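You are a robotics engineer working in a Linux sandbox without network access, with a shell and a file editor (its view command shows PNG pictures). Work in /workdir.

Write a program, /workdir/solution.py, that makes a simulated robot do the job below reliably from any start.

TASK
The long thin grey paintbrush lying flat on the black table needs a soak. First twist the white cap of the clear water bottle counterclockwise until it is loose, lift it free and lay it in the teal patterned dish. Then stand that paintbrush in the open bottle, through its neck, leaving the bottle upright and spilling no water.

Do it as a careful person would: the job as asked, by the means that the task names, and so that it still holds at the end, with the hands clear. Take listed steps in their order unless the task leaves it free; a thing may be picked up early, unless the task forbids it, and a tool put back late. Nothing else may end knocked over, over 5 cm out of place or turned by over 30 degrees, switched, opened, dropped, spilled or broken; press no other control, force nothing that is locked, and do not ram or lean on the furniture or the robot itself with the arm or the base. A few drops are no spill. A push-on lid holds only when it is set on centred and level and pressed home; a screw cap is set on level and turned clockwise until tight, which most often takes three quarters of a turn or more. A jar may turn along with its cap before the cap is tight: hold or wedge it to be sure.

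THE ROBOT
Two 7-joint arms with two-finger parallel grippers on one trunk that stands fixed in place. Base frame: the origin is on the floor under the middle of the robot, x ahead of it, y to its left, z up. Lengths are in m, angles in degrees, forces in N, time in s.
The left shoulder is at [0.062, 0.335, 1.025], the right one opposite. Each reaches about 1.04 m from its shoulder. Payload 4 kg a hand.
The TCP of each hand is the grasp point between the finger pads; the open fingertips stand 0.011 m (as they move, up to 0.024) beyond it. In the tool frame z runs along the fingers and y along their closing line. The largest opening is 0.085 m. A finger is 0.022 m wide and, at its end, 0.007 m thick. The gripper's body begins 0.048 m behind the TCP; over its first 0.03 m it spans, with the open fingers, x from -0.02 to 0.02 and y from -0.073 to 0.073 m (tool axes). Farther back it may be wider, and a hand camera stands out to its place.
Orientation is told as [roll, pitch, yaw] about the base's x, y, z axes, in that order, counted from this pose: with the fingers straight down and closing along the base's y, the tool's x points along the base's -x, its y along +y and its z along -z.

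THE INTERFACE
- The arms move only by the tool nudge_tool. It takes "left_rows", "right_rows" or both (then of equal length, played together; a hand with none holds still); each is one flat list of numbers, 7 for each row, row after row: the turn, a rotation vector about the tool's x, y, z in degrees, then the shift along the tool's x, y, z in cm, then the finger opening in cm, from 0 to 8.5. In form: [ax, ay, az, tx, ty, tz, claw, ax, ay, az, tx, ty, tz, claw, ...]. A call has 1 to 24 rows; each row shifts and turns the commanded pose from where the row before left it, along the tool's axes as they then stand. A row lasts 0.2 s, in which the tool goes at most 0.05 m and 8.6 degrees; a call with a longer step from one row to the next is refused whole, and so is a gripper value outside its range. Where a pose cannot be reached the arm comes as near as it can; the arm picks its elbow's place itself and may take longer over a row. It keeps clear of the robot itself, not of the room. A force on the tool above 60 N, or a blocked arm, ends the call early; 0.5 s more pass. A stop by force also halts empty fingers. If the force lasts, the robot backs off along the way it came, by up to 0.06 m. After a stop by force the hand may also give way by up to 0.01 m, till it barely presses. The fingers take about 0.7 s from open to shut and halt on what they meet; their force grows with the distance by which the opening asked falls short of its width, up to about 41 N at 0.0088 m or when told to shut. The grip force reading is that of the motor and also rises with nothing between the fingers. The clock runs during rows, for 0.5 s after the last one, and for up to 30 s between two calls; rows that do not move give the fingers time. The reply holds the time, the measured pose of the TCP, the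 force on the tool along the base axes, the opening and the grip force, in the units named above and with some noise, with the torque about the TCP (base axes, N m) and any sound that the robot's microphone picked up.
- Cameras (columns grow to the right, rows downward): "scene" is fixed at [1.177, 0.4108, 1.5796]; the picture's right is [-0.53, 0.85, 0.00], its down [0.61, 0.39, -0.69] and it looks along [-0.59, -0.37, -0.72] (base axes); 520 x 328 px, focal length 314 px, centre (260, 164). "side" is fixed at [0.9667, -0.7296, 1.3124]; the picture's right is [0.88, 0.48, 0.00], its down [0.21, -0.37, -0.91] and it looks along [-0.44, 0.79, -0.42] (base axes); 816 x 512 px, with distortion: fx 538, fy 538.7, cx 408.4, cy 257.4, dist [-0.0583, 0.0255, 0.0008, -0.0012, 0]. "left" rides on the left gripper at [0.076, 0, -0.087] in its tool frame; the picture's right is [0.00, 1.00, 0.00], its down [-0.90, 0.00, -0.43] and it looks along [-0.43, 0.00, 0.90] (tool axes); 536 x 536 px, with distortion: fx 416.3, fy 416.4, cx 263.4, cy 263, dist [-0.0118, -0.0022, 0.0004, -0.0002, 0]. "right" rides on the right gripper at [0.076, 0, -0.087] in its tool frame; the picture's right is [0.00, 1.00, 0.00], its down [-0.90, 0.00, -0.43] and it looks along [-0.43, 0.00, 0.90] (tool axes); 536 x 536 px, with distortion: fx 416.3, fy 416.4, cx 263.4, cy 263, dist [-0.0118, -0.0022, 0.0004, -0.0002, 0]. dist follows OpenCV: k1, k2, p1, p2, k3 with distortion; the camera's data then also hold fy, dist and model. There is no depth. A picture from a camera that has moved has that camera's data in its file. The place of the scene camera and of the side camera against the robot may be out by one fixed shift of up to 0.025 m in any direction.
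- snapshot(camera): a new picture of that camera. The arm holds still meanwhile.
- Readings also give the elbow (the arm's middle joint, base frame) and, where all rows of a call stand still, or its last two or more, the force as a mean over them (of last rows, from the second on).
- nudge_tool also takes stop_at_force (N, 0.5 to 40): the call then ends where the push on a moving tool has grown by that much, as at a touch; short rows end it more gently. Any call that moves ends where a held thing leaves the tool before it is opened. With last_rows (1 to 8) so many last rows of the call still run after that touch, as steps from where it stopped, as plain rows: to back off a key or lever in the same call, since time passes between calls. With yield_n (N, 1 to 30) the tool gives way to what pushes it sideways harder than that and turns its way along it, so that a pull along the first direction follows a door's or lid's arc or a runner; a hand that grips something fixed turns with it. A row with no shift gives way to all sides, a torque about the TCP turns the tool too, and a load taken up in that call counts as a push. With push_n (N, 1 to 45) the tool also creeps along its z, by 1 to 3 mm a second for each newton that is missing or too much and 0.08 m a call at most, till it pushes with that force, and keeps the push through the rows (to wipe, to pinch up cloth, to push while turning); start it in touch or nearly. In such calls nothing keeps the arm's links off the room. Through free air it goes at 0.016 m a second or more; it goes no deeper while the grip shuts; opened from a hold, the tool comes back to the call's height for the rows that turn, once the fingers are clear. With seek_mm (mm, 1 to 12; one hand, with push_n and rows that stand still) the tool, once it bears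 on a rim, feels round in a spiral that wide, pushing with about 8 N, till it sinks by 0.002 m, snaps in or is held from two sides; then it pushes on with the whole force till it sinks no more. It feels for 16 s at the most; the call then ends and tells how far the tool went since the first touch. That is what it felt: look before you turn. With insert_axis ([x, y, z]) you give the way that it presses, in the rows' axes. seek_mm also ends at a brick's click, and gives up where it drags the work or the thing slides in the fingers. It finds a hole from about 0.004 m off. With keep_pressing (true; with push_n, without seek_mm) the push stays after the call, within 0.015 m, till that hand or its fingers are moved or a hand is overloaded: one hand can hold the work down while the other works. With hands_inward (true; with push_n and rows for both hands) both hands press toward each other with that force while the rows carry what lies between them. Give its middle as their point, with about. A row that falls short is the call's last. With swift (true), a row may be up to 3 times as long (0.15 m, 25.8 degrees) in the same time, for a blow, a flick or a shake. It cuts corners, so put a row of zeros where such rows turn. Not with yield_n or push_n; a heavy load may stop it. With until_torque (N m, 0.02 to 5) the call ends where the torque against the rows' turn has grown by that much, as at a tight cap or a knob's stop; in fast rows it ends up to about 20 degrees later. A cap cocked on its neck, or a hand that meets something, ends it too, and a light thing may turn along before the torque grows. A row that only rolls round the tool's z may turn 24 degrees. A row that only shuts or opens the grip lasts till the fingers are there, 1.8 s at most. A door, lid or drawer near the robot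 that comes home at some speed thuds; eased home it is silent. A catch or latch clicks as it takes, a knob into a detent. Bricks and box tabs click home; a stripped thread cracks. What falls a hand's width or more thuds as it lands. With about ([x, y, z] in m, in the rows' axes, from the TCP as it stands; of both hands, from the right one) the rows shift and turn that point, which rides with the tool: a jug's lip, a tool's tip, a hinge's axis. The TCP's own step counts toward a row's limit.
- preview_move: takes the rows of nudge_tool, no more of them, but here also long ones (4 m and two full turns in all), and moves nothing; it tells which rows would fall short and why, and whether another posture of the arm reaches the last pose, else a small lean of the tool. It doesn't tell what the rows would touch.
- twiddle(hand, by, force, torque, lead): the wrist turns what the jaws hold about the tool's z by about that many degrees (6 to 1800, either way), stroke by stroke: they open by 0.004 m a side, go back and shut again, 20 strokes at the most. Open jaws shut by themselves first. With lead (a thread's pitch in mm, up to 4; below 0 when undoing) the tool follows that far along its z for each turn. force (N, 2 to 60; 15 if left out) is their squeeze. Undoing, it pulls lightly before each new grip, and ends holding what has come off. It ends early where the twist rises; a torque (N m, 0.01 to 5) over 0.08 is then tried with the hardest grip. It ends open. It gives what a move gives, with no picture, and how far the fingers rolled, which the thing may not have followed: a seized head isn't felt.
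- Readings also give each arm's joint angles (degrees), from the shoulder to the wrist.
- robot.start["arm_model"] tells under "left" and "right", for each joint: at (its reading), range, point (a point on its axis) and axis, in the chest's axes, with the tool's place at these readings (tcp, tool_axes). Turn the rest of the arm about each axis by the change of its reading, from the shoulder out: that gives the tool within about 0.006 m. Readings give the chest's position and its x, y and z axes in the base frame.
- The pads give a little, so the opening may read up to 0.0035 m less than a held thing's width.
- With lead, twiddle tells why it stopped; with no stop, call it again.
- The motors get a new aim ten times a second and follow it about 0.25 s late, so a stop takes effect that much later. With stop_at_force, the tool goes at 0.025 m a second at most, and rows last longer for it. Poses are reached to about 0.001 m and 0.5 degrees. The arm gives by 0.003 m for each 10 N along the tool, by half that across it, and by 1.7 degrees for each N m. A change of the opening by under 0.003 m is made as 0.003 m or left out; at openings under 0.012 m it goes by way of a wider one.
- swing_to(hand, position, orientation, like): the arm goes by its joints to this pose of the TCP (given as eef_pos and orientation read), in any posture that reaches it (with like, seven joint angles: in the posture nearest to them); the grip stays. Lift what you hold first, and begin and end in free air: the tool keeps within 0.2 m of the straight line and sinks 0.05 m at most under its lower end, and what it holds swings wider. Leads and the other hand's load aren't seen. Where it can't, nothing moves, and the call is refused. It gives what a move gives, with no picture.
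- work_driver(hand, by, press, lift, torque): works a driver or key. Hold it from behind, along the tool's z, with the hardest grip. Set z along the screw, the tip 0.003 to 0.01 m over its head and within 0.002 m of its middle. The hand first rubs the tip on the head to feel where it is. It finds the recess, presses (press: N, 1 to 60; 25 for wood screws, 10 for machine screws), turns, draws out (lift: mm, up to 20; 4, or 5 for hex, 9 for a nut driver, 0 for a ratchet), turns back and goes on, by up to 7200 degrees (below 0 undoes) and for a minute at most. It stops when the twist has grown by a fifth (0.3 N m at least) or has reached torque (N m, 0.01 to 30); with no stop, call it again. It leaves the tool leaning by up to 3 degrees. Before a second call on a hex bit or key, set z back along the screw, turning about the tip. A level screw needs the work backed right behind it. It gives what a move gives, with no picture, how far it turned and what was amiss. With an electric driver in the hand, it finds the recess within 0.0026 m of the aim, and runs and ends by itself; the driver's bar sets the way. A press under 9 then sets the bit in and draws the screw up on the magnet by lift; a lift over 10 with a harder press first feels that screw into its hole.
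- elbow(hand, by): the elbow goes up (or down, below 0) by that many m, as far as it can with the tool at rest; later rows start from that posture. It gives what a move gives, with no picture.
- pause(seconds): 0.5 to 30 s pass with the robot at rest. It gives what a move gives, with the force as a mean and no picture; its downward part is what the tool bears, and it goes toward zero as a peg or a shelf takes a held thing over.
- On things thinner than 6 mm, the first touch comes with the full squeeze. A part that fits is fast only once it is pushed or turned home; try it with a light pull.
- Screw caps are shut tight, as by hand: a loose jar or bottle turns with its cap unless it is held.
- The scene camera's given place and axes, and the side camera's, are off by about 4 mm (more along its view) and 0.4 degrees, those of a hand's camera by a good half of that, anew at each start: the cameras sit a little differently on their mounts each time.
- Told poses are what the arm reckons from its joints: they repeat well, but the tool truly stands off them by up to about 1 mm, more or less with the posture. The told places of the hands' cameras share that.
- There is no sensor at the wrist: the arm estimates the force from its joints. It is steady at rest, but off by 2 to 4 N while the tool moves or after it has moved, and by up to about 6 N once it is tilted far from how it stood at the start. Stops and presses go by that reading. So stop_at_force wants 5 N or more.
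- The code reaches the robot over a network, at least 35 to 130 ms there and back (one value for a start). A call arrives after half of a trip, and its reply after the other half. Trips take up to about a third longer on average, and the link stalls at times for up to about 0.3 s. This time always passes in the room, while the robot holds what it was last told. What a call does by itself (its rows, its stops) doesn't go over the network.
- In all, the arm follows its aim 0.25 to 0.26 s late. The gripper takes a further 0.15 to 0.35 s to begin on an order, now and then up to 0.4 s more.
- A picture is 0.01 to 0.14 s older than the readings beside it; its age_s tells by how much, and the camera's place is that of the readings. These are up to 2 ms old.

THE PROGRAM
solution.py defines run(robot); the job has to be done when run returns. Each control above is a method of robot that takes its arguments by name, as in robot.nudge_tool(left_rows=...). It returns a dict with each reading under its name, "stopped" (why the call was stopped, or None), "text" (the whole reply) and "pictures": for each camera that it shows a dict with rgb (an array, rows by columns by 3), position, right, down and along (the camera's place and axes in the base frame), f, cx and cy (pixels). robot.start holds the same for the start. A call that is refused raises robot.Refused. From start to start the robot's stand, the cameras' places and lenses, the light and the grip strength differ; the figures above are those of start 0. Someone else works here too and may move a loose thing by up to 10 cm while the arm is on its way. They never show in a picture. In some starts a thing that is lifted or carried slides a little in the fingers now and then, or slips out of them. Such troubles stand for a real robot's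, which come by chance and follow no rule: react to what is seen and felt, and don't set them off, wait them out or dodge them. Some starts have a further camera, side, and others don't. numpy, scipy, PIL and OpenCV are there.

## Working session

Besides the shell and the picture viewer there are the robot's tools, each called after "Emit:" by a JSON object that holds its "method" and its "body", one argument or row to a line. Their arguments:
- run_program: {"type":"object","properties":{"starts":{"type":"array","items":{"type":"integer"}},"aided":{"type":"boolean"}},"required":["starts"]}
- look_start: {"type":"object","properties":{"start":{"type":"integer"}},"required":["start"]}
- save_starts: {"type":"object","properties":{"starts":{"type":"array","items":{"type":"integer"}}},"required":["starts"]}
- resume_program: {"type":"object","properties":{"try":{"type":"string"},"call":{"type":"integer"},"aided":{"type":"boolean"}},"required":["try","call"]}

Start 0 reads:
clock: 0.0
left_eef_pos: [0.3421, 0.1565, 1.2069]
left_orientation: [0.0, 0.0, 0.0]
left_force: [0.0, 0.0, 0.0]
left_wrist_torque: [0.0, 0.0, 0.0]
left_opening: 0.0853
left_grip_force: 0.0
left_joint angles: [26.6, 3.6, -5.2, 73.3, 0.3, 103.1, 148.3]
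left_elbow: [0.085, 0.3233, 1.4451]
right_eef_pos: [0.3965, -0.2332, 1.1529]
right_orientation: [0.0, 0.0, 0.0]
right_force: [0.0, 0.0, 0.0]
right_wrist_torque: [0.0, 0.0, 0.0]
right_opening: 0.0853
right_grip_force: 0.1
right_joint angles: [-41.4, 18.1, -79.6, 80.1, 17.9, 96.2, 144.3]
right_elbow: [0.1469, -0.4209, 1.4271]
chest position: [-0.0, 0.0, 1.025]
chest axes: [[1.0, 0.0, 0.0], [0.0, 1.0, 0.0], [0.0, 0.0, 1.0]]
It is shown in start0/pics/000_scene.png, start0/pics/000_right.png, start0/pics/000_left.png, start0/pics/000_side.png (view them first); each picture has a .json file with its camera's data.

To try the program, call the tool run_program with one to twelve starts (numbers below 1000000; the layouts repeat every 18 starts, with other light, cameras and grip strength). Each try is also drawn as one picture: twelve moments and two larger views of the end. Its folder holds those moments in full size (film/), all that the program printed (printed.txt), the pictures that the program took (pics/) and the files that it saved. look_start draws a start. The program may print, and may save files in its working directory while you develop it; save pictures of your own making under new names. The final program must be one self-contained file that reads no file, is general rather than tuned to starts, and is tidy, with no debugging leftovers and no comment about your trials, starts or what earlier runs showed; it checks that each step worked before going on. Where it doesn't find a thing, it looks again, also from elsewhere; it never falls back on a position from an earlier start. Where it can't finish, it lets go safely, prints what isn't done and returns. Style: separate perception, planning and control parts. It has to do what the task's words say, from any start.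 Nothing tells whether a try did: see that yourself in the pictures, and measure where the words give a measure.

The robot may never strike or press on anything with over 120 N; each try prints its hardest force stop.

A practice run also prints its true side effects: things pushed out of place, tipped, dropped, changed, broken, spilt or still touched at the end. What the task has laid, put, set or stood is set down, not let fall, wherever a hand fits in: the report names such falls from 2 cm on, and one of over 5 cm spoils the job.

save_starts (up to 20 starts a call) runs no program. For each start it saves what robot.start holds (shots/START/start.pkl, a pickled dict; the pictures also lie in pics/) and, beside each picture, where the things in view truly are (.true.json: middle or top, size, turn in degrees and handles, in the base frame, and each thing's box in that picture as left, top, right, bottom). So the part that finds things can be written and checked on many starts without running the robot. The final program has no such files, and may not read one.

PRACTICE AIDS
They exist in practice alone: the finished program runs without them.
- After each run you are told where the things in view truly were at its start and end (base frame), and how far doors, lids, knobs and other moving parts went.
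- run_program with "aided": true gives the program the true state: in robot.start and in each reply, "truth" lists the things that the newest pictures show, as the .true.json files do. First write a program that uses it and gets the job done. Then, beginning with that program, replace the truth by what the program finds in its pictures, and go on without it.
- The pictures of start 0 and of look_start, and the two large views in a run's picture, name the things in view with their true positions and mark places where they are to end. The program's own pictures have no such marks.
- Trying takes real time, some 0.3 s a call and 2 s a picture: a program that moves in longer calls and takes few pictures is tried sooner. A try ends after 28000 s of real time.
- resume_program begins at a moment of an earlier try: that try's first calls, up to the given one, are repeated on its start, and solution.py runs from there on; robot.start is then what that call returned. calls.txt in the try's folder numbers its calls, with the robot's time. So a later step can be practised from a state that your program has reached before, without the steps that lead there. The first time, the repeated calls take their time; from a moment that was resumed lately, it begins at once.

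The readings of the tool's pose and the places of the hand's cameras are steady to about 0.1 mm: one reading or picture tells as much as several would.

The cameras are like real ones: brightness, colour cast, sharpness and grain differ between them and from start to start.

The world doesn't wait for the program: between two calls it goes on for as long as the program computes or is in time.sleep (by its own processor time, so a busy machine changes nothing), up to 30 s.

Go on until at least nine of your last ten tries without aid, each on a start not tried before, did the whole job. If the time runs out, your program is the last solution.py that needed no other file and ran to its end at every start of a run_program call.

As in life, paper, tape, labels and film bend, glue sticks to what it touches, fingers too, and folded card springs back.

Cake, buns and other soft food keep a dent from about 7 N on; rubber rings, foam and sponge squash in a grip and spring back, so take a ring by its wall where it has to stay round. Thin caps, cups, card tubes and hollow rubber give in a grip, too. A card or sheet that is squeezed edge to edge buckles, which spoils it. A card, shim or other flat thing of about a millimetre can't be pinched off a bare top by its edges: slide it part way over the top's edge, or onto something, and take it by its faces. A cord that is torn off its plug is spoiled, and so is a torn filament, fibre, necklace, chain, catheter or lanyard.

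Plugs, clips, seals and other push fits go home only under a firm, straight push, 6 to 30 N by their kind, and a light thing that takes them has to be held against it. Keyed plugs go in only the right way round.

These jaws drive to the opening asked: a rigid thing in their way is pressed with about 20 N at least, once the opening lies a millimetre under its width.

```bash
cd /workdir; ls -laR . | head -50; cat start0/pics/*.json; nproc; python3 -V
```

```text
.:
total 16
drwxr-xr-x  4 agent agent 4096 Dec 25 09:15 .
drwxr-xr-x 22 root  root  4096 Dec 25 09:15 ..
drwxr-xr-x  2 agent agent 4096 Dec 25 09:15 pics
drwxr-xr-x  3 agent agent 4096 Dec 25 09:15 start0

./pics:
total 8
drwxr-xr-x 2 agent agent 4096 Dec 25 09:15 .
drwxr-xr-x 4 agent agent 4096 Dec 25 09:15 ..

./start0:
total 12
drwxr-xr-x 3 agent agent 4096 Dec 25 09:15 .
drwxr-xr-x 4 agent agent 4096 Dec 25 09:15 ..
drwxr-xr-x 2 agent agent 4096 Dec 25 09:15 pics

./start0/pics:
total 1656
drwxr-xr-x 2 agent agent   4096 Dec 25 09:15 .
drwxr-xr-x 3 agent agent   4096 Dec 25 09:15 ..
-rw-r--r-- 1 agent agent    275 Jan  1  1970 000_left.json
-rw-r--r-- 1 agent agent 385319 Jan  1  1970 000_left.png
-rw-r--r-- 1 agent agent    275 Jan  1  1970 000_right.json
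-rw-r--r-- 1 agent agent 400936 Jan  1  1970 000_right.png
-rw-r--r-- 1 agent agent    196 Jan  1  1970 000_scene.json
-rw-r--r-- 1 agent agent 291015 Jan  1  1970 000_scene.png
-rw-r--r-- 1 agent agent    276 Jan  1  1970 000_side.json
-rw-r--r-- 1 agent agent 584498 Jan  1  1970 000_side.png
{"position": [0.2663, 0.1567, 1.2948], "right": [0.0004, 1.0, 0.0008], "down": [0.9034, -0.0007, 0.4287], "along": [0.4287, 0.0006, -0.9034], "f": 416.3, "cx": 263.4, "cy": 263.0, "fy": 416.4, "dist": [-0.0118, -0.0022, 0.0004, -0.0002, 0], "model": "radial", "age_s": 0.031}{"position": [0.3207, -0.233, 1.2393], "right": [0.0002, 1.0, 0.0007], "down": [0.9037, -0.0005, 0.4282], "along": [0.4282, 0.0005, -0.9037], "f": 416.3, "cx": 263.4, "cy": 263.0, "fy": 416.4, "dist": [-0.0118, -0.0022, 0.0004, -0.0002, 0], "model": "radial", "age_s": 0.035}{"position": [1.177, 0.4108, 1.5796], "right": [-0.5336, 0.8457, 0.0], "down": [0.6106, 0.3852, -0.692], "along": [-0.5852, -0.3692, -0.7219], "f": 314.2, "cx": 260.0, "cy": 164.0, "age_s": 0.052}{"position": [0.9667, -0.7296, 1.3124], "right": [0.8756, 0.4831, 0.0], "down": [0.2053, -0.3721, -0.9052], "along": [-0.4373, 0.7925, -0.425], "f": 538.0, "cx": 408.4, "cy": 257.4, "fy": 538.7, "dist": [-0.0583, 0.0255, 0.0008, -0.0012, 0], "model": "radial", "age_s": 0.046}2
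Python 3.13.15
```

View /workdir/start0/pics/000_scene.png

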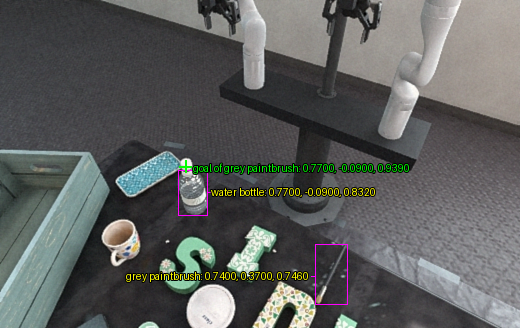

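View /workdir/start0/pics/000_side.png

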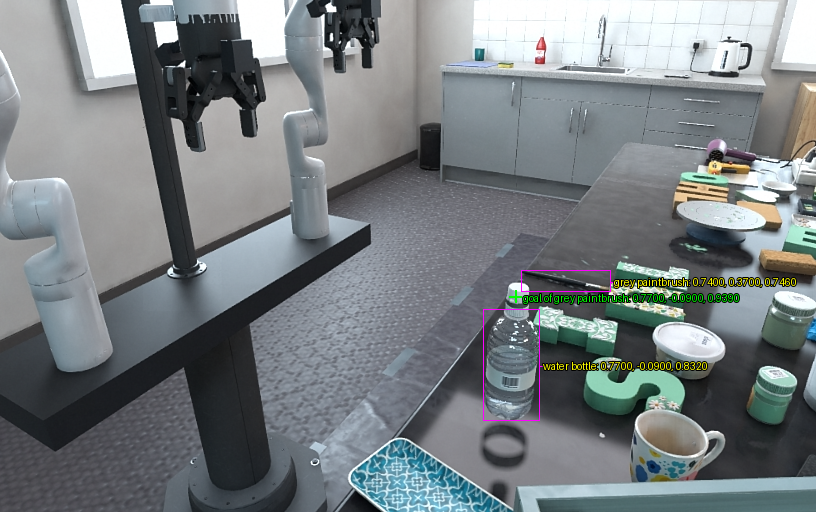

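View /workdir/start0/pics/000_left.png

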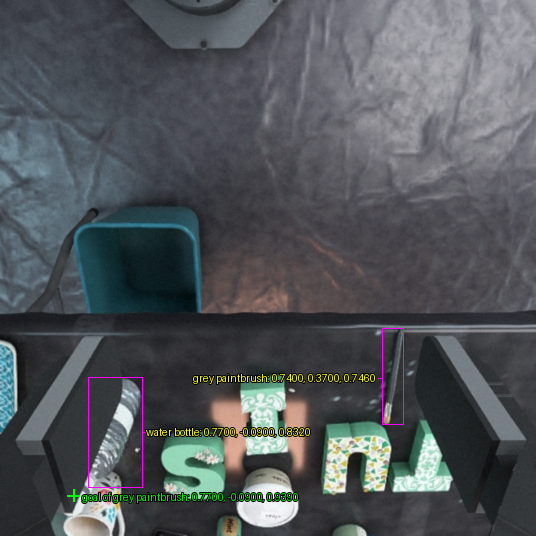

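View /workdir/start0/pics/000_right.png

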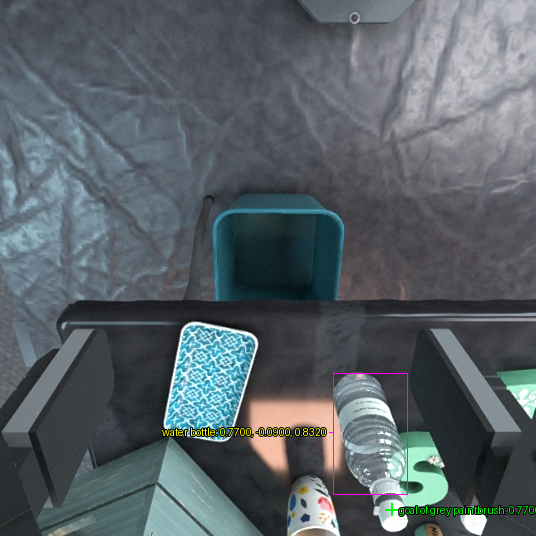

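Emit:
{"method": "save_starts", "body": {
  "starts": [0,1,2,3,4,5,6,7,8,9,10,11,12,13,14,15,16,17]
}}

```text
shots/0: start.pkl, pics/000_scene.true.json, pics/000_right.true.json, pics/000_left.true.json, pics/000_side.true.json
shots/1: start.pkl, pics/000_scene.true.json, pics/000_right.true.json, pics/000_left.true.json, pics/000_side.true.json
shots/2: start.pkl, pics/000_scene.true.json, pics/000_right.true.json, pics/000_left.true.json, pics/000_side.true.json
shots/3: start.pkl, pics/000_scene.true.json, pics/000_right.true.json, pics/000_left.true.json, pics/000_side.true.json
shots/4: start.pkl, pics/000_scene.true.json, pics/000_right.true.json, pics/000_left.true.json, pics/000_side.true.json
shots/5: start.pkl, pics/000_scene.true.json, pics/000_right.true.json, pics/000_left.true.json, pics/000_side.true.json
shots/6: start.pkl, pics/000_scene.true.json, pics/000_right.true.json, pics/000_left.true.json, pics/000_side.true.json
shots/7: start.pkl, pics/000_scene.true.json, pics/000_right.true.json, pics/000_left.true.json, pics/000_side.true.json
shots/8: start.pkl, pics/000_scene.true.json, pics/000_right.true.json, pics/000_left.true.json, pics/000_side.true.json
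shots/9: start.pkl, pics/000_scene.true.json, pics/000_right.true.json, pics/000_left.true.json, pics/000_side.true.json
shots/10: start.pkl, pics/000_scene.true.json, pics/000_right.true.json, pics/000_left.true.json, pics/000_side.true.json
shots/11: start.pkl, pics/000_scene.true.json, pics/000_right.true.json, pics/000_left.true.json, pics/000_side.true.json
shots/12: start.pkl, pics/000_scene.true.json, pics/000_right.true.json, pics/000_left.true.json, pics/000_side.true.json
shots/13: start.pkl, pics/000_scene.true.json, pics/000_right.true.json, pics/000_left.true.json, pics/000_side.true.json
shots/14: start.pkl, pics/000_scene.true.json, pics/000_right.true.json, pics/000_left.true.json, pics/000_side.true.json
shots/15: start.pkl, pics/000_scene.true.json, pics/000_right.true.json, pics/000_left.true.json, pics/000_side.true.json
shots/16: start.pkl, pics/000_scene.true.json, pics/000_right.true.json, pics/000_left.true.json, pics/000_side.true.json
shots/17: start.pkl, pics/000_scene.true.json, pics/000_right.true.json, pics/000_left.true.json, pics/000_side.true.json
```

```bash
cd /workdir; ls shots/0 shots/0/pics; cat shots/0/pics/000_scene.true.json; echo; cat shots/0/pics/000_right.true.json; echo; python3 -c "
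import pickle,pprint
s=pickle.load(open('shots/0/start.pkl','rb'))
for k,v in s.items():
    if k=='pictures':
        for c,p in v.items(): print(c,{a:(b.shape if a=='rgb' else b) for a,b in p.items()})
    else: print(k); pprint.pprint(v,width=200)
"
```

```text
shots/0:
pics
start.pkl

shots/0/pics:
000_left.json
000_left.png
000_left.true.json
000_right.json
000_right.png
000_right.true.json
000_scene.json
000_scene.png
000_scene.true.json
000_side.json
000_side.png
000_side.true.json
{"time_s": 0.0, "things": [{"name": "water bottle", "centre": [0.77, -0.09, 0.832], "size": [0.075, 0.073, 0.185], "yaw": -90.0, "tilt": 0, "foot_top_z": [0.74, 0.925], "box": [178, 170, 207, 215]}, {"name": "grey paintbrush", "centre": [0.74, 0.37, 0.746], "size": [0.2, 0.012, 0.012], "yaw": 0.0, "tilt": 1, "foot_top_z": [0.738, 0.754], "box": [315, 244, 347, 304]}]}
{"time_s": 0.0, "things": [{"name": "water bottle", "centre": [0.77, -0.09, 0.832], "size": [0.075, 0.073, 0.185], "yaw": -90.0, "tilt": 0, "foot_top_z": [0.74, 0.925], "box": [333, 373, 407, 494]}, {"name": "grey paintbrush", "centre": [0.74, 0.37, 0.746], "size": [0.2, 0.012, 0.012], "yaw": 0.0, "tilt": 1, "foot_top_z": [0.738, 0.754]}]}
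stopped
None
text
('clock: 0.0\n'
 'left_eef_pos: [0.3421, 0.1565, 1.2069]\n'
 'left_orientation: [0.0, 0.0, 0.0]\n'
 'left_force: [0.0, 0.0, 0.0]\n'
 'left_wrist_torque: [0.0, 0.0, 0.0]\n'
 'left_opening: 0.0853\n'
 'left_grip_force: 0.0\n'
 'left_joint angles: [26.6, 3.6, -5.2, 73.3, 0.3, 103.1, 148.3]\n'
 'left_elbow: [0.085, 0.3233, 1.4451]\n'
 'right_eef_pos: [0.3965, -0.2332, 1.1529]\n'
 'right_orientation: [0.0, 0.0, 0.0]\n'
 'right_force: [0.0, 0.0, 0.0]\n'
 'right_wrist_torque: [0.0, 0.0, 0.0]\n'
 'right_opening: 0.0853\n'
 'right_grip_force: 0.1\n'
 'right_joint angles: [-41.4, 18.1, -79.6, 80.1, 17.9, 96.2, 144.3]\n'
 'right_elbow: [0.1469, -0.4209, 1.4271]\n'
 'chest position: [-0.0, 0.0, 1.025]\n'
 'chest axes: [[1.0, 0.0, 0.0], [0.0, 1.0, 0.0], [0.0, 0.0, 1.0]]')
clock
0.0
left_eef_pos
[0.3421, 0.1565, 1.2069]
left_orientation
[0.0, 0.0, 0.0]
left_force
[0.0, 0.0, 0.0]
left_wrist_torque
[0.0, 0.0, 0.0]
left_opening
0.0853
left_grip_force
0.0
left_joint angles
[26.6, 3.6, -5.2, 73.3, 0.3, 103.1, 148.3]
left_elbow
[0.085, 0.3233, 1.4451]
right_eef_pos
[0.3965, -0.2332, 1.1529]
right_orientation
[0.0, 0.0, 0.0]
right_force
[0.0, 0.0, 0.0]
right_wrist_torque
[0.0, 0.0, 0.0]
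right_opening
0.0853
right_grip_force
0.1
right_joint angles
[-41.4, 18.1, -79.6, 80.1, 17.9, 96.2, 144.3]
right_elbow
[0.1469, -0.4209, 1.4271]
chest position
[-0.0, 0.0, 1.025]
chest axes
[[1.0, 0.0, 0.0], [0.0, 1.0, 0.0], [0.0, 0.0, 1.0]]
scene {'position': array([1.177 , 0.4108, 1.5796]), 'right': array([-0.5336,  0.8457,  0.    ]), 'down': array([ 0.6106,  0.3852, -0.692 ]), 'along': array([-0.5852, -0.3692, -0.7219]), 'f': 314.2, 'cx': 260.0, 'cy': 164.0, 'age_s': 0.052, 'rgb': (328, 520, 3)}
right {'position': array([ 0.3207, -0.233 ,  1.2393]), 'right': array([2.e-04, 1.e+00, 7.e-04]), 'down': array([ 9.037e-01, -5.000e-04,  4.282e-01]), 'along': array([ 4.282e-01,  5.000e-04, -9.037e-01]), 'f': 416.3, 'cx': 263.4, 'cy': 263.0, 'fy': 416.4, 'dist': array([-0.0118, -0.0022,  0.0004, -0.0002,  0.    ]), 'model': 'radial', 'age_s': 0.035, 'rgb': (536, 536, 3)}
left {'position': array([0.2663, 0.1567, 1.2948]), 'right': array([4.e-04, 1.e+00, 8.e-04]), 'down': array([ 9.034e-01, -7.000e-04,  4.287e-01]), 'along': array([ 4.287e-01,  6.000e-04, -9.034e-01]), 'f': 416.3, 'cx': 263.4, 'cy': 263.0, 'fy': 416.4, 'dist': array([-0.0118, -0.0022,  0.0004, -0.0002,  0.    ]), 'model': 'radial', 'age_s': 0.031, 'rgb': (536, 536, 3)}
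side {'position': array([ 0.9667, -0.7296,  1.3124]), 'right': array([0.8756, 0.4831, 0.    ]), 'down': array([ 0.2053, -0.3721, -0.9052]), 'along': array([-0.4373,  0.7925, -0.425 ]), 'f': 538.0, 'cx': 408.4, 'cy': 257.4, 'fy': 538.7, 'dist': array([-0.0583,  0.0255,  0.0008, -0.0012,  0.    ]), 'model': 'radial', 'age_s': 0.046, 'rgb': (512, 816, 3)}
arm_model
{'left': {'at': [26.64, 3.58, -5.21, 73.3, 0.34, 103.15, 148.28],
          'axis': [[0.0, 0.0, -1.0], [0.4484, 0.8938, 0.0], [0.0559, -0.028, 0.998], [0.5276, 0.8495, -0.0057], [0.8279, -0.5127, 0.2273], [0.5264, 0.8502, 0.0002], [-0.0001, 0.0002, -1.0]],
          'point': [[0.06, 0.33, -0.1284], [0.0624, 0.3348, 0.0], [0.077, 0.3346, 0.21], [0.0854, 0.3233, 0.42], [0.2546, 0.211, 0.4674], [0.3422, 0.1566, 0.4914], [0.3421, 0.1564, 0.324]],
          'range': [[-175.0, 175.0], [-126.0, 126.0], [-175.0, 175.0], [2.0, 145.0], [-175.0, 175.0], [-117.0, 117.0], [-175.0, 175.0]],
          'slides': [False, False, False, False, False, False, False],
          'tcp': [0.3421, 0.1565, 0.1819],
          'tool_axes': [[-1.0, 0.0008, 0.0001], [0.0008, 1.0, 0.0002], [-0.0001, 0.0002, -1.0]]},
 'right': {'at': [-41.45, 18.13, -79.64, 80.12, 17.9, 96.22, 144.29],
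           'axis': [[0.0, 0.0, 1.0], [0.6619, 0.7496, 0.0], [-0.2332, 0.2059, -0.9504], [-0.5817, 0.7536, 0.306], [-0.8077, -0.5797, -0.1079], [-0.5831, 0.8124, 0.0004], [0.0006, -0.0001, 1.0]],
           'point': [[0.06, -0.33, -0.1284],
                     [0.0564, -0.334, 0.0],
                     [0.1013, -0.3821, 0.1999],
                     [0.1466, -0.4206, 0.4018],
                     [0.3113, -0.295, 0.4263],
                     [0.3967, -0.2335, 0.4377],
                     [0.3965, -0.2333, 0.2702]],
           'range': [[-175.0, 175.0], [-126.0, 126.0], [-175.0, 175.0], [2.0, 145.0], [-175.0, 175.0], [-117.0, 117.0], [-175.0, 175.0]],
           'slides': [False, False, False, False, False, False, False],
           'tcp': [0.3964, -0.2333, 0.1282],
           'tool_axes': [[-1.0, 0.0006, 0.0006], [0.0006, 1.0, 0.0001], [-0.0006, 0.0001, -1.0]]}}
```

```bash
cd /workdir; python3 -c "
import pickle,json,glob
import numpy as np, cv2
for i in range(18):
    s=pickle.load(open(f'shots/{i}/start.pkl','rb'))
    th={}
    for f in glob.glob(f'shots/{i}/pics/*.true.json'):
        for t in json.load(open(f))['things']: th[t['name']]=t
    print(i,s['left_eef_pos'],s['right_eef_pos'],s['left_orientation'],s['chest position'],s['pictures']['scene']['position'],s['pictures']['scene']['along'], list(s['pictures']))
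    for n,t in th.items(): print('    ',n,t['centre'],t['size'],t['yaw'],t['foot_top_z'])
for c,nc in (('scene',3),('side',3),('left',4),('right',4)):
    ims=[pickle.load(open(f'shots/{i}/start.pkl','rb'))['pictures'][c]['rgb'] for i in range(18)]
    print(c,set(im.shape for im in ims))
    h,w=ims[0].shape[:2]
    ims=[cv2.putText(cv2.resize(im,(w,h)).copy(),str(i),(5,25),0,1,(255,255,0),2) for i,im in enumerate(ims)]
    for part in range(2):
        sub=ims[part*9:part*9+9]
        m=np.vstack([np.hstack(sub[r*3:r*3+3]) for r in range(3)])
        cv2.imwrite(f'/tmp/m_{c}{part}.png',m[:,:,::-1])
"
```

```text
0 [0.3421, 0.1565, 1.2069] [0.3965, -0.2332, 1.1529] [0.0, 0.0, 0.0] [-0.0, 0.0, 1.025] [1.177  0.4108 1.5796] [-0.5852 -0.3692 -0.7219] ['scene', 'right', 'left', 'side']
     water bottle [0.77, -0.09, 0.832] [0.075, 0.073, 0.185] -90.0 [0.74, 0.925]
     grey paintbrush [0.74, 0.37, 0.746] [0.2, 0.012, 0.012] 0.0 [0.738, 0.754]
1 [0.3674, 0.0793, 1.2029] [0.3377, -0.1658, 1.1932] [-0.1, -0.1, -0.2] [-0.0001, -0.0001, 1.0248] [0.992  0.4764 1.6457] [-0.4169 -0.4678 -0.7793] ['scene', 'right', 'left', 'side']
     water bottle [0.77, -0.14, 0.832] [0.075, 0.073, 0.185] -90.0 [0.74, 0.925]
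     grey paintbrush [0.74, 0.32, 0.746] [0.2, 0.012, 0.012] 0.0 [0.738, 0.754]
2 [0.452, 0.0842, 1.1157] [0.3928, -0.2383, 1.1158] [0.0, 0.0, 0.0] [-0.0001, 0.0003, 1.0248] [ 1.0835 -0.2395  1.6905] [-0.5394  0.2367 -0.8081] ['scene', 'right', 'left', 'side']
     water bottle [0.72, -0.14, 0.832] [0.075, 0.073, 0.185] -90.0 [0.74, 0.925]
     grey paintbrush [0.69, 0.32, 0.746] [0.2, 0.012, 0.012] 0.0 [0.738, 0.754]
     bottle cap [0.72, -0.142, 0.934] [0.035, 0.032, 0.039] -90.0 [0.914, 0.953]
3 [0.3541, 0.1266, 1.1604] [0.3262, -0.1879, 1.1848] [-0.1, -0.1, -0.1] [-0.0, -0.0001, 1.0247] [0.8338 0.7465 1.5078] [-0.2637 -0.7096 -0.6534] ['scene', 'right', 'left', 'side']
     water bottle [0.77, -0.09, 0.832] [0.075, 0.073, 0.185] -90.0 [0.74, 0.925]
     grey paintbrush [0.74, 0.37, 0.746] [0.2, 0.012, 0.012] 0.0 [0.738, 0.754]
4 [0.448, 0.1037, 1.1157] [0.4037, -0.2204, 1.1507] [0.0, 0.0, 0.0] [0.0, -0.0001, 1.0248] [0.7991 0.6776 1.5308] [-0.2221 -0.6978 -0.681 ] ['scene', 'right', 'left', 'side']
     water bottle [0.77, -0.14, 0.832] [0.075, 0.073, 0.185] -90.0 [0.74, 0.925]
     grey paintbrush [0.74, 0.32, 0.746] [0.2, 0.012, 0.012] 0.0 [0.738, 0.754]
     bottle cap [0.77, -0.142, 0.934] [0.035, 0.032, 0.039] -90.0 [0.914, 0.953]
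5 [0.4359, 0.1466, 1.1161] [0.3886, -0.246, 1.1505] [-0.1, -0.1, 0.0] [-0.0001, -0.0001, 1.0247] [ 0.6725 -0.6443  1.6038] [-0.1508  0.6192 -0.7706] ['scene', 'right', 'left', 'side']
     water bottle [0.72, -0.14, 0.832] [0.075, 0.073, 0.185] -90.0 [0.74, 0.925]
     grey paintbrush [0.69, 0.32, 0.746] [0.2, 0.012, 0.012] 0.0 [0.738, 0.754]
     bottle cap [0.72, -0.142, 0.934] [0.035, 0.032, 0.039] -90.0 [0.914, 0.953]
6 [0.3597, 0.1104, 1.1902] [0.3473, -0.145, 1.1867] [0.0, 0.0, 0.0] [0.0001, 0.0002, 1.0247] [ 1.322  -0.1427  1.5071] [-0.7969  0.1988 -0.5705] ['scene', 'right', 'left', 'side']
     water bottle [0.77, -0.09, 0.832] [0.075, 0.073, 0.185] -90.0 [0.74, 0.925]
     grey paintbrush [0.74, 0.37, 0.746] [0.2, 0.012, 0.012] 0.0 [0.738, 0.754]
7 [0.3665, 0.0879, 1.1765] [0.3193, -0.1987, 1.2015] [0.0, -0.1, 0.1] [-0.0, -0.0001, 1.0251] [1.1825 0.3411 1.5817] [-0.6117 -0.3551 -0.7069] ['scene', 'right', 'left', 'side']
     water bottle [0.77, -0.14, 0.832] [0.075, 0.073, 0.185] -90.0 [0.74, 0.925]
     grey paintbrush [0.74, 0.32, 0.746] [0.2, 0.012, 0.012] 0.0 [0.738, 0.754]
8 [0.3617, 0.1043, 1.2064] [0.3744, -0.2673, 1.1731] [0.0, 0.0, 0.0] [-0.0002, 0.0, 1.0247] [ 1.1769 -0.2668  1.5971] [-0.6838  0.2855 -0.6715] ['scene', 'right', 'left', 'side']
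     water bottle [0.72, -0.14, 0.832] [0.075, 0.073, 0.185] -90.0 [0.74, 0.925]
     grey paintbrush [0.69, 0.32, 0.746] [0.2, 0.012, 0.012] 0.0 [0.738, 0.754]
     bottle cap [0.72, -0.142, 0.934] [0.035, 0.032, 0.039] -90.0 [0.914, 0.953]
9 [0.4177, 0.1909, 1.1558] [0.3382, -0.1645, 1.2023] [0.0, 0.0, 0.0] [0.0, 0.0002, 1.0248] [ 0.8138 -0.4817  1.7124] [-0.2712  0.4818 -0.8332] ['scene', 'right', 'left', 'side']
     water bottle [0.77, -0.09, 0.832] [0.075, 0.073, 0.185] -90.0 [0.74, 0.925]
     grey paintbrush [0.74, 0.37, 0.746] [0.2, 0.012, 0.012] 0.0 [0.738, 0.754]
10 [0.3619, 0.1019, 1.1785] [0.382, -0.2558, 1.1162] [-0.1, 0.0, -0.1] [-0.0, 0.0001, 1.0249] [ 1.2825 -0.0544  1.5824] [-0.7402  0.0432 -0.671 ] ['scene', 'right', 'left', 'side']
     water bottle [0.77, -0.14, 0.832] [0.075, 0.073, 0.185] -90.0 [0.74, 0.925]
     grey paintbrush [0.74, 0.32, 0.746] [0.2, 0.012, 0.012] 0.0 [0.738, 0.754]
     bottle cap [0.77, -0.142, 0.934] [0.035, 0.032, 0.039] -90.0 [0.914, 0.953]
11 [0.359, 0.1118, 1.1669] [0.3249, -0.1892, 1.2014] [0.0, 0.0, 0.0] [0.0001, -0.0, 1.0247] [0.9398 0.7335 1.9206] [-0.3071 -0.5459 -0.7795] ['scene', 'right', 'left', 'side']
     water bottle [0.72, -0.14, 0.832] [0.075, 0.073, 0.185] -90.0 [0.74, 0.925]
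     grey paintbrush [0.69, 0.32, 0.746] [0.2, 0.012, 0.012] 0.0 [0.738, 0.754]
12 [0.3621, 0.1055, 1.1478] [0.4049, -0.2175, 1.174] [0.1, 0.0, 0.1] [-0.0001, -0.0, 1.0248] [1.2318 0.5136 1.4288] [-0.6578 -0.4712 -0.5876] ['scene', 'right', 'left', 'side']
     water bottle [0.77, -0.09, 0.832] [0.075, 0.073, 0.185] -90.0 [0.74, 0.925]
     grey paintbrush [0.74, 0.37, 0.746] [0.2, 0.012, 0.012] 0.0 [0.738, 0.754]
13 [0.3694, 0.0698, 1.1534] [0.336, -0.1695, 1.1956] [0.0, -0.1, -0.1] [-0.0001, -0.0001, 1.0247] [ 0.773  -0.7367  1.5073] [-0.2388  0.7111 -0.6613] ['scene', 'right', 'left', 'side']
     water bottle [0.77, -0.14, 0.832] [0.075, 0.073, 0.185] -90.0 [0.74, 0.925]
     grey paintbrush [0.74, 0.32, 0.746] [0.2, 0.012, 0.012] 0.0 [0.738, 0.754]
14 [0.4399, 0.1336, 1.1167] [0.4136, -0.1992, 1.1405] [0.0, 0.0, -0.1] [0.0, -0.0001, 1.0246] [ 0.744  -0.6185  1.6115] [-0.2126  0.5894 -0.7794] ['scene', 'right', 'left', 'side']
     water bottle [0.72, -0.14, 0.832] [0.075, 0.073, 0.185] -90.0 [0.74, 0.925]
     grey paintbrush [0.69, 0.32, 0.746] [0.2, 0.012, 0.012] 0.0 [0.738, 0.754]
     bottle cap [0.72, -0.142, 0.934] [0.035, 0.032, 0.039] -90.0 [0.914, 0.953]
15 [0.357, 0.1173, 1.1554] [0.4009, -0.2249, 1.1581] [0.0, 0.0, -0.1] [-0.0002, 0.0002, 1.0248] [0.777  0.5975 1.637 ] [-0.2098 -0.5914 -0.7786] ['scene', 'right', 'left', 'side']
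     water bottle [0.77, -0.14, 0.832] [0.075, 0.073, 0.185] -90.0 [0.74, 0.925]
     grey paintbrush [0.74, 0.32, 0.746] [0.2, 0.012, 0.012] 0.0 [0.738, 0.754]
     bottle cap [0.77, -0.142, 0.934] [0.035, 0.032, 0.039] -90.0 [0.914, 0.953]
16 [0.4288, 0.1658, 1.1158] [0.3165, -0.2039, 1.2158] [0.0, 0.0, 0.0] [0.0001, 0.0001, 1.0249] [ 0.496  -0.7215  1.543 ] [ 0.0217  0.7191 -0.6946] ['scene', 'right', 'left', 'side']
     water bottle [0.72, -0.14, 0.832] [0.075, 0.073, 0.185] -90.0 [0.74, 0.925]
     grey paintbrush [0.69, 0.32, 0.746] [0.2, 0.012, 0.012] 0.0 [0.738, 0.754]
17 [0.4448, 0.1162, 1.1158] [0.3842, -0.2513, 1.1466] [0.0, 0.0, 0.0] [-0.0001, -0.0001, 1.0248] [0.9105 0.5821 1.5647] [-0.3865 -0.5682 -0.7265] ['scene', 'right', 'left', 'side']
     water bottle [0.72, -0.14, 0.832] [0.075, 0.073, 0.185] -90.0 [0.74, 0.925]
     grey paintbrush [0.69, 0.32, 0.746] [0.2, 0.012, 0.012] 0.0 [0.738, 0.754]
     bottle cap [0.72, -0.142, 0.934] [0.035, 0.032, 0.039] -90.0 [0.914, 0.953]
scene {(328, 520, 3)}
side {(512, 816, 3)}
left {(536, 536, 3)}
right {(536, 536, 3)}
```

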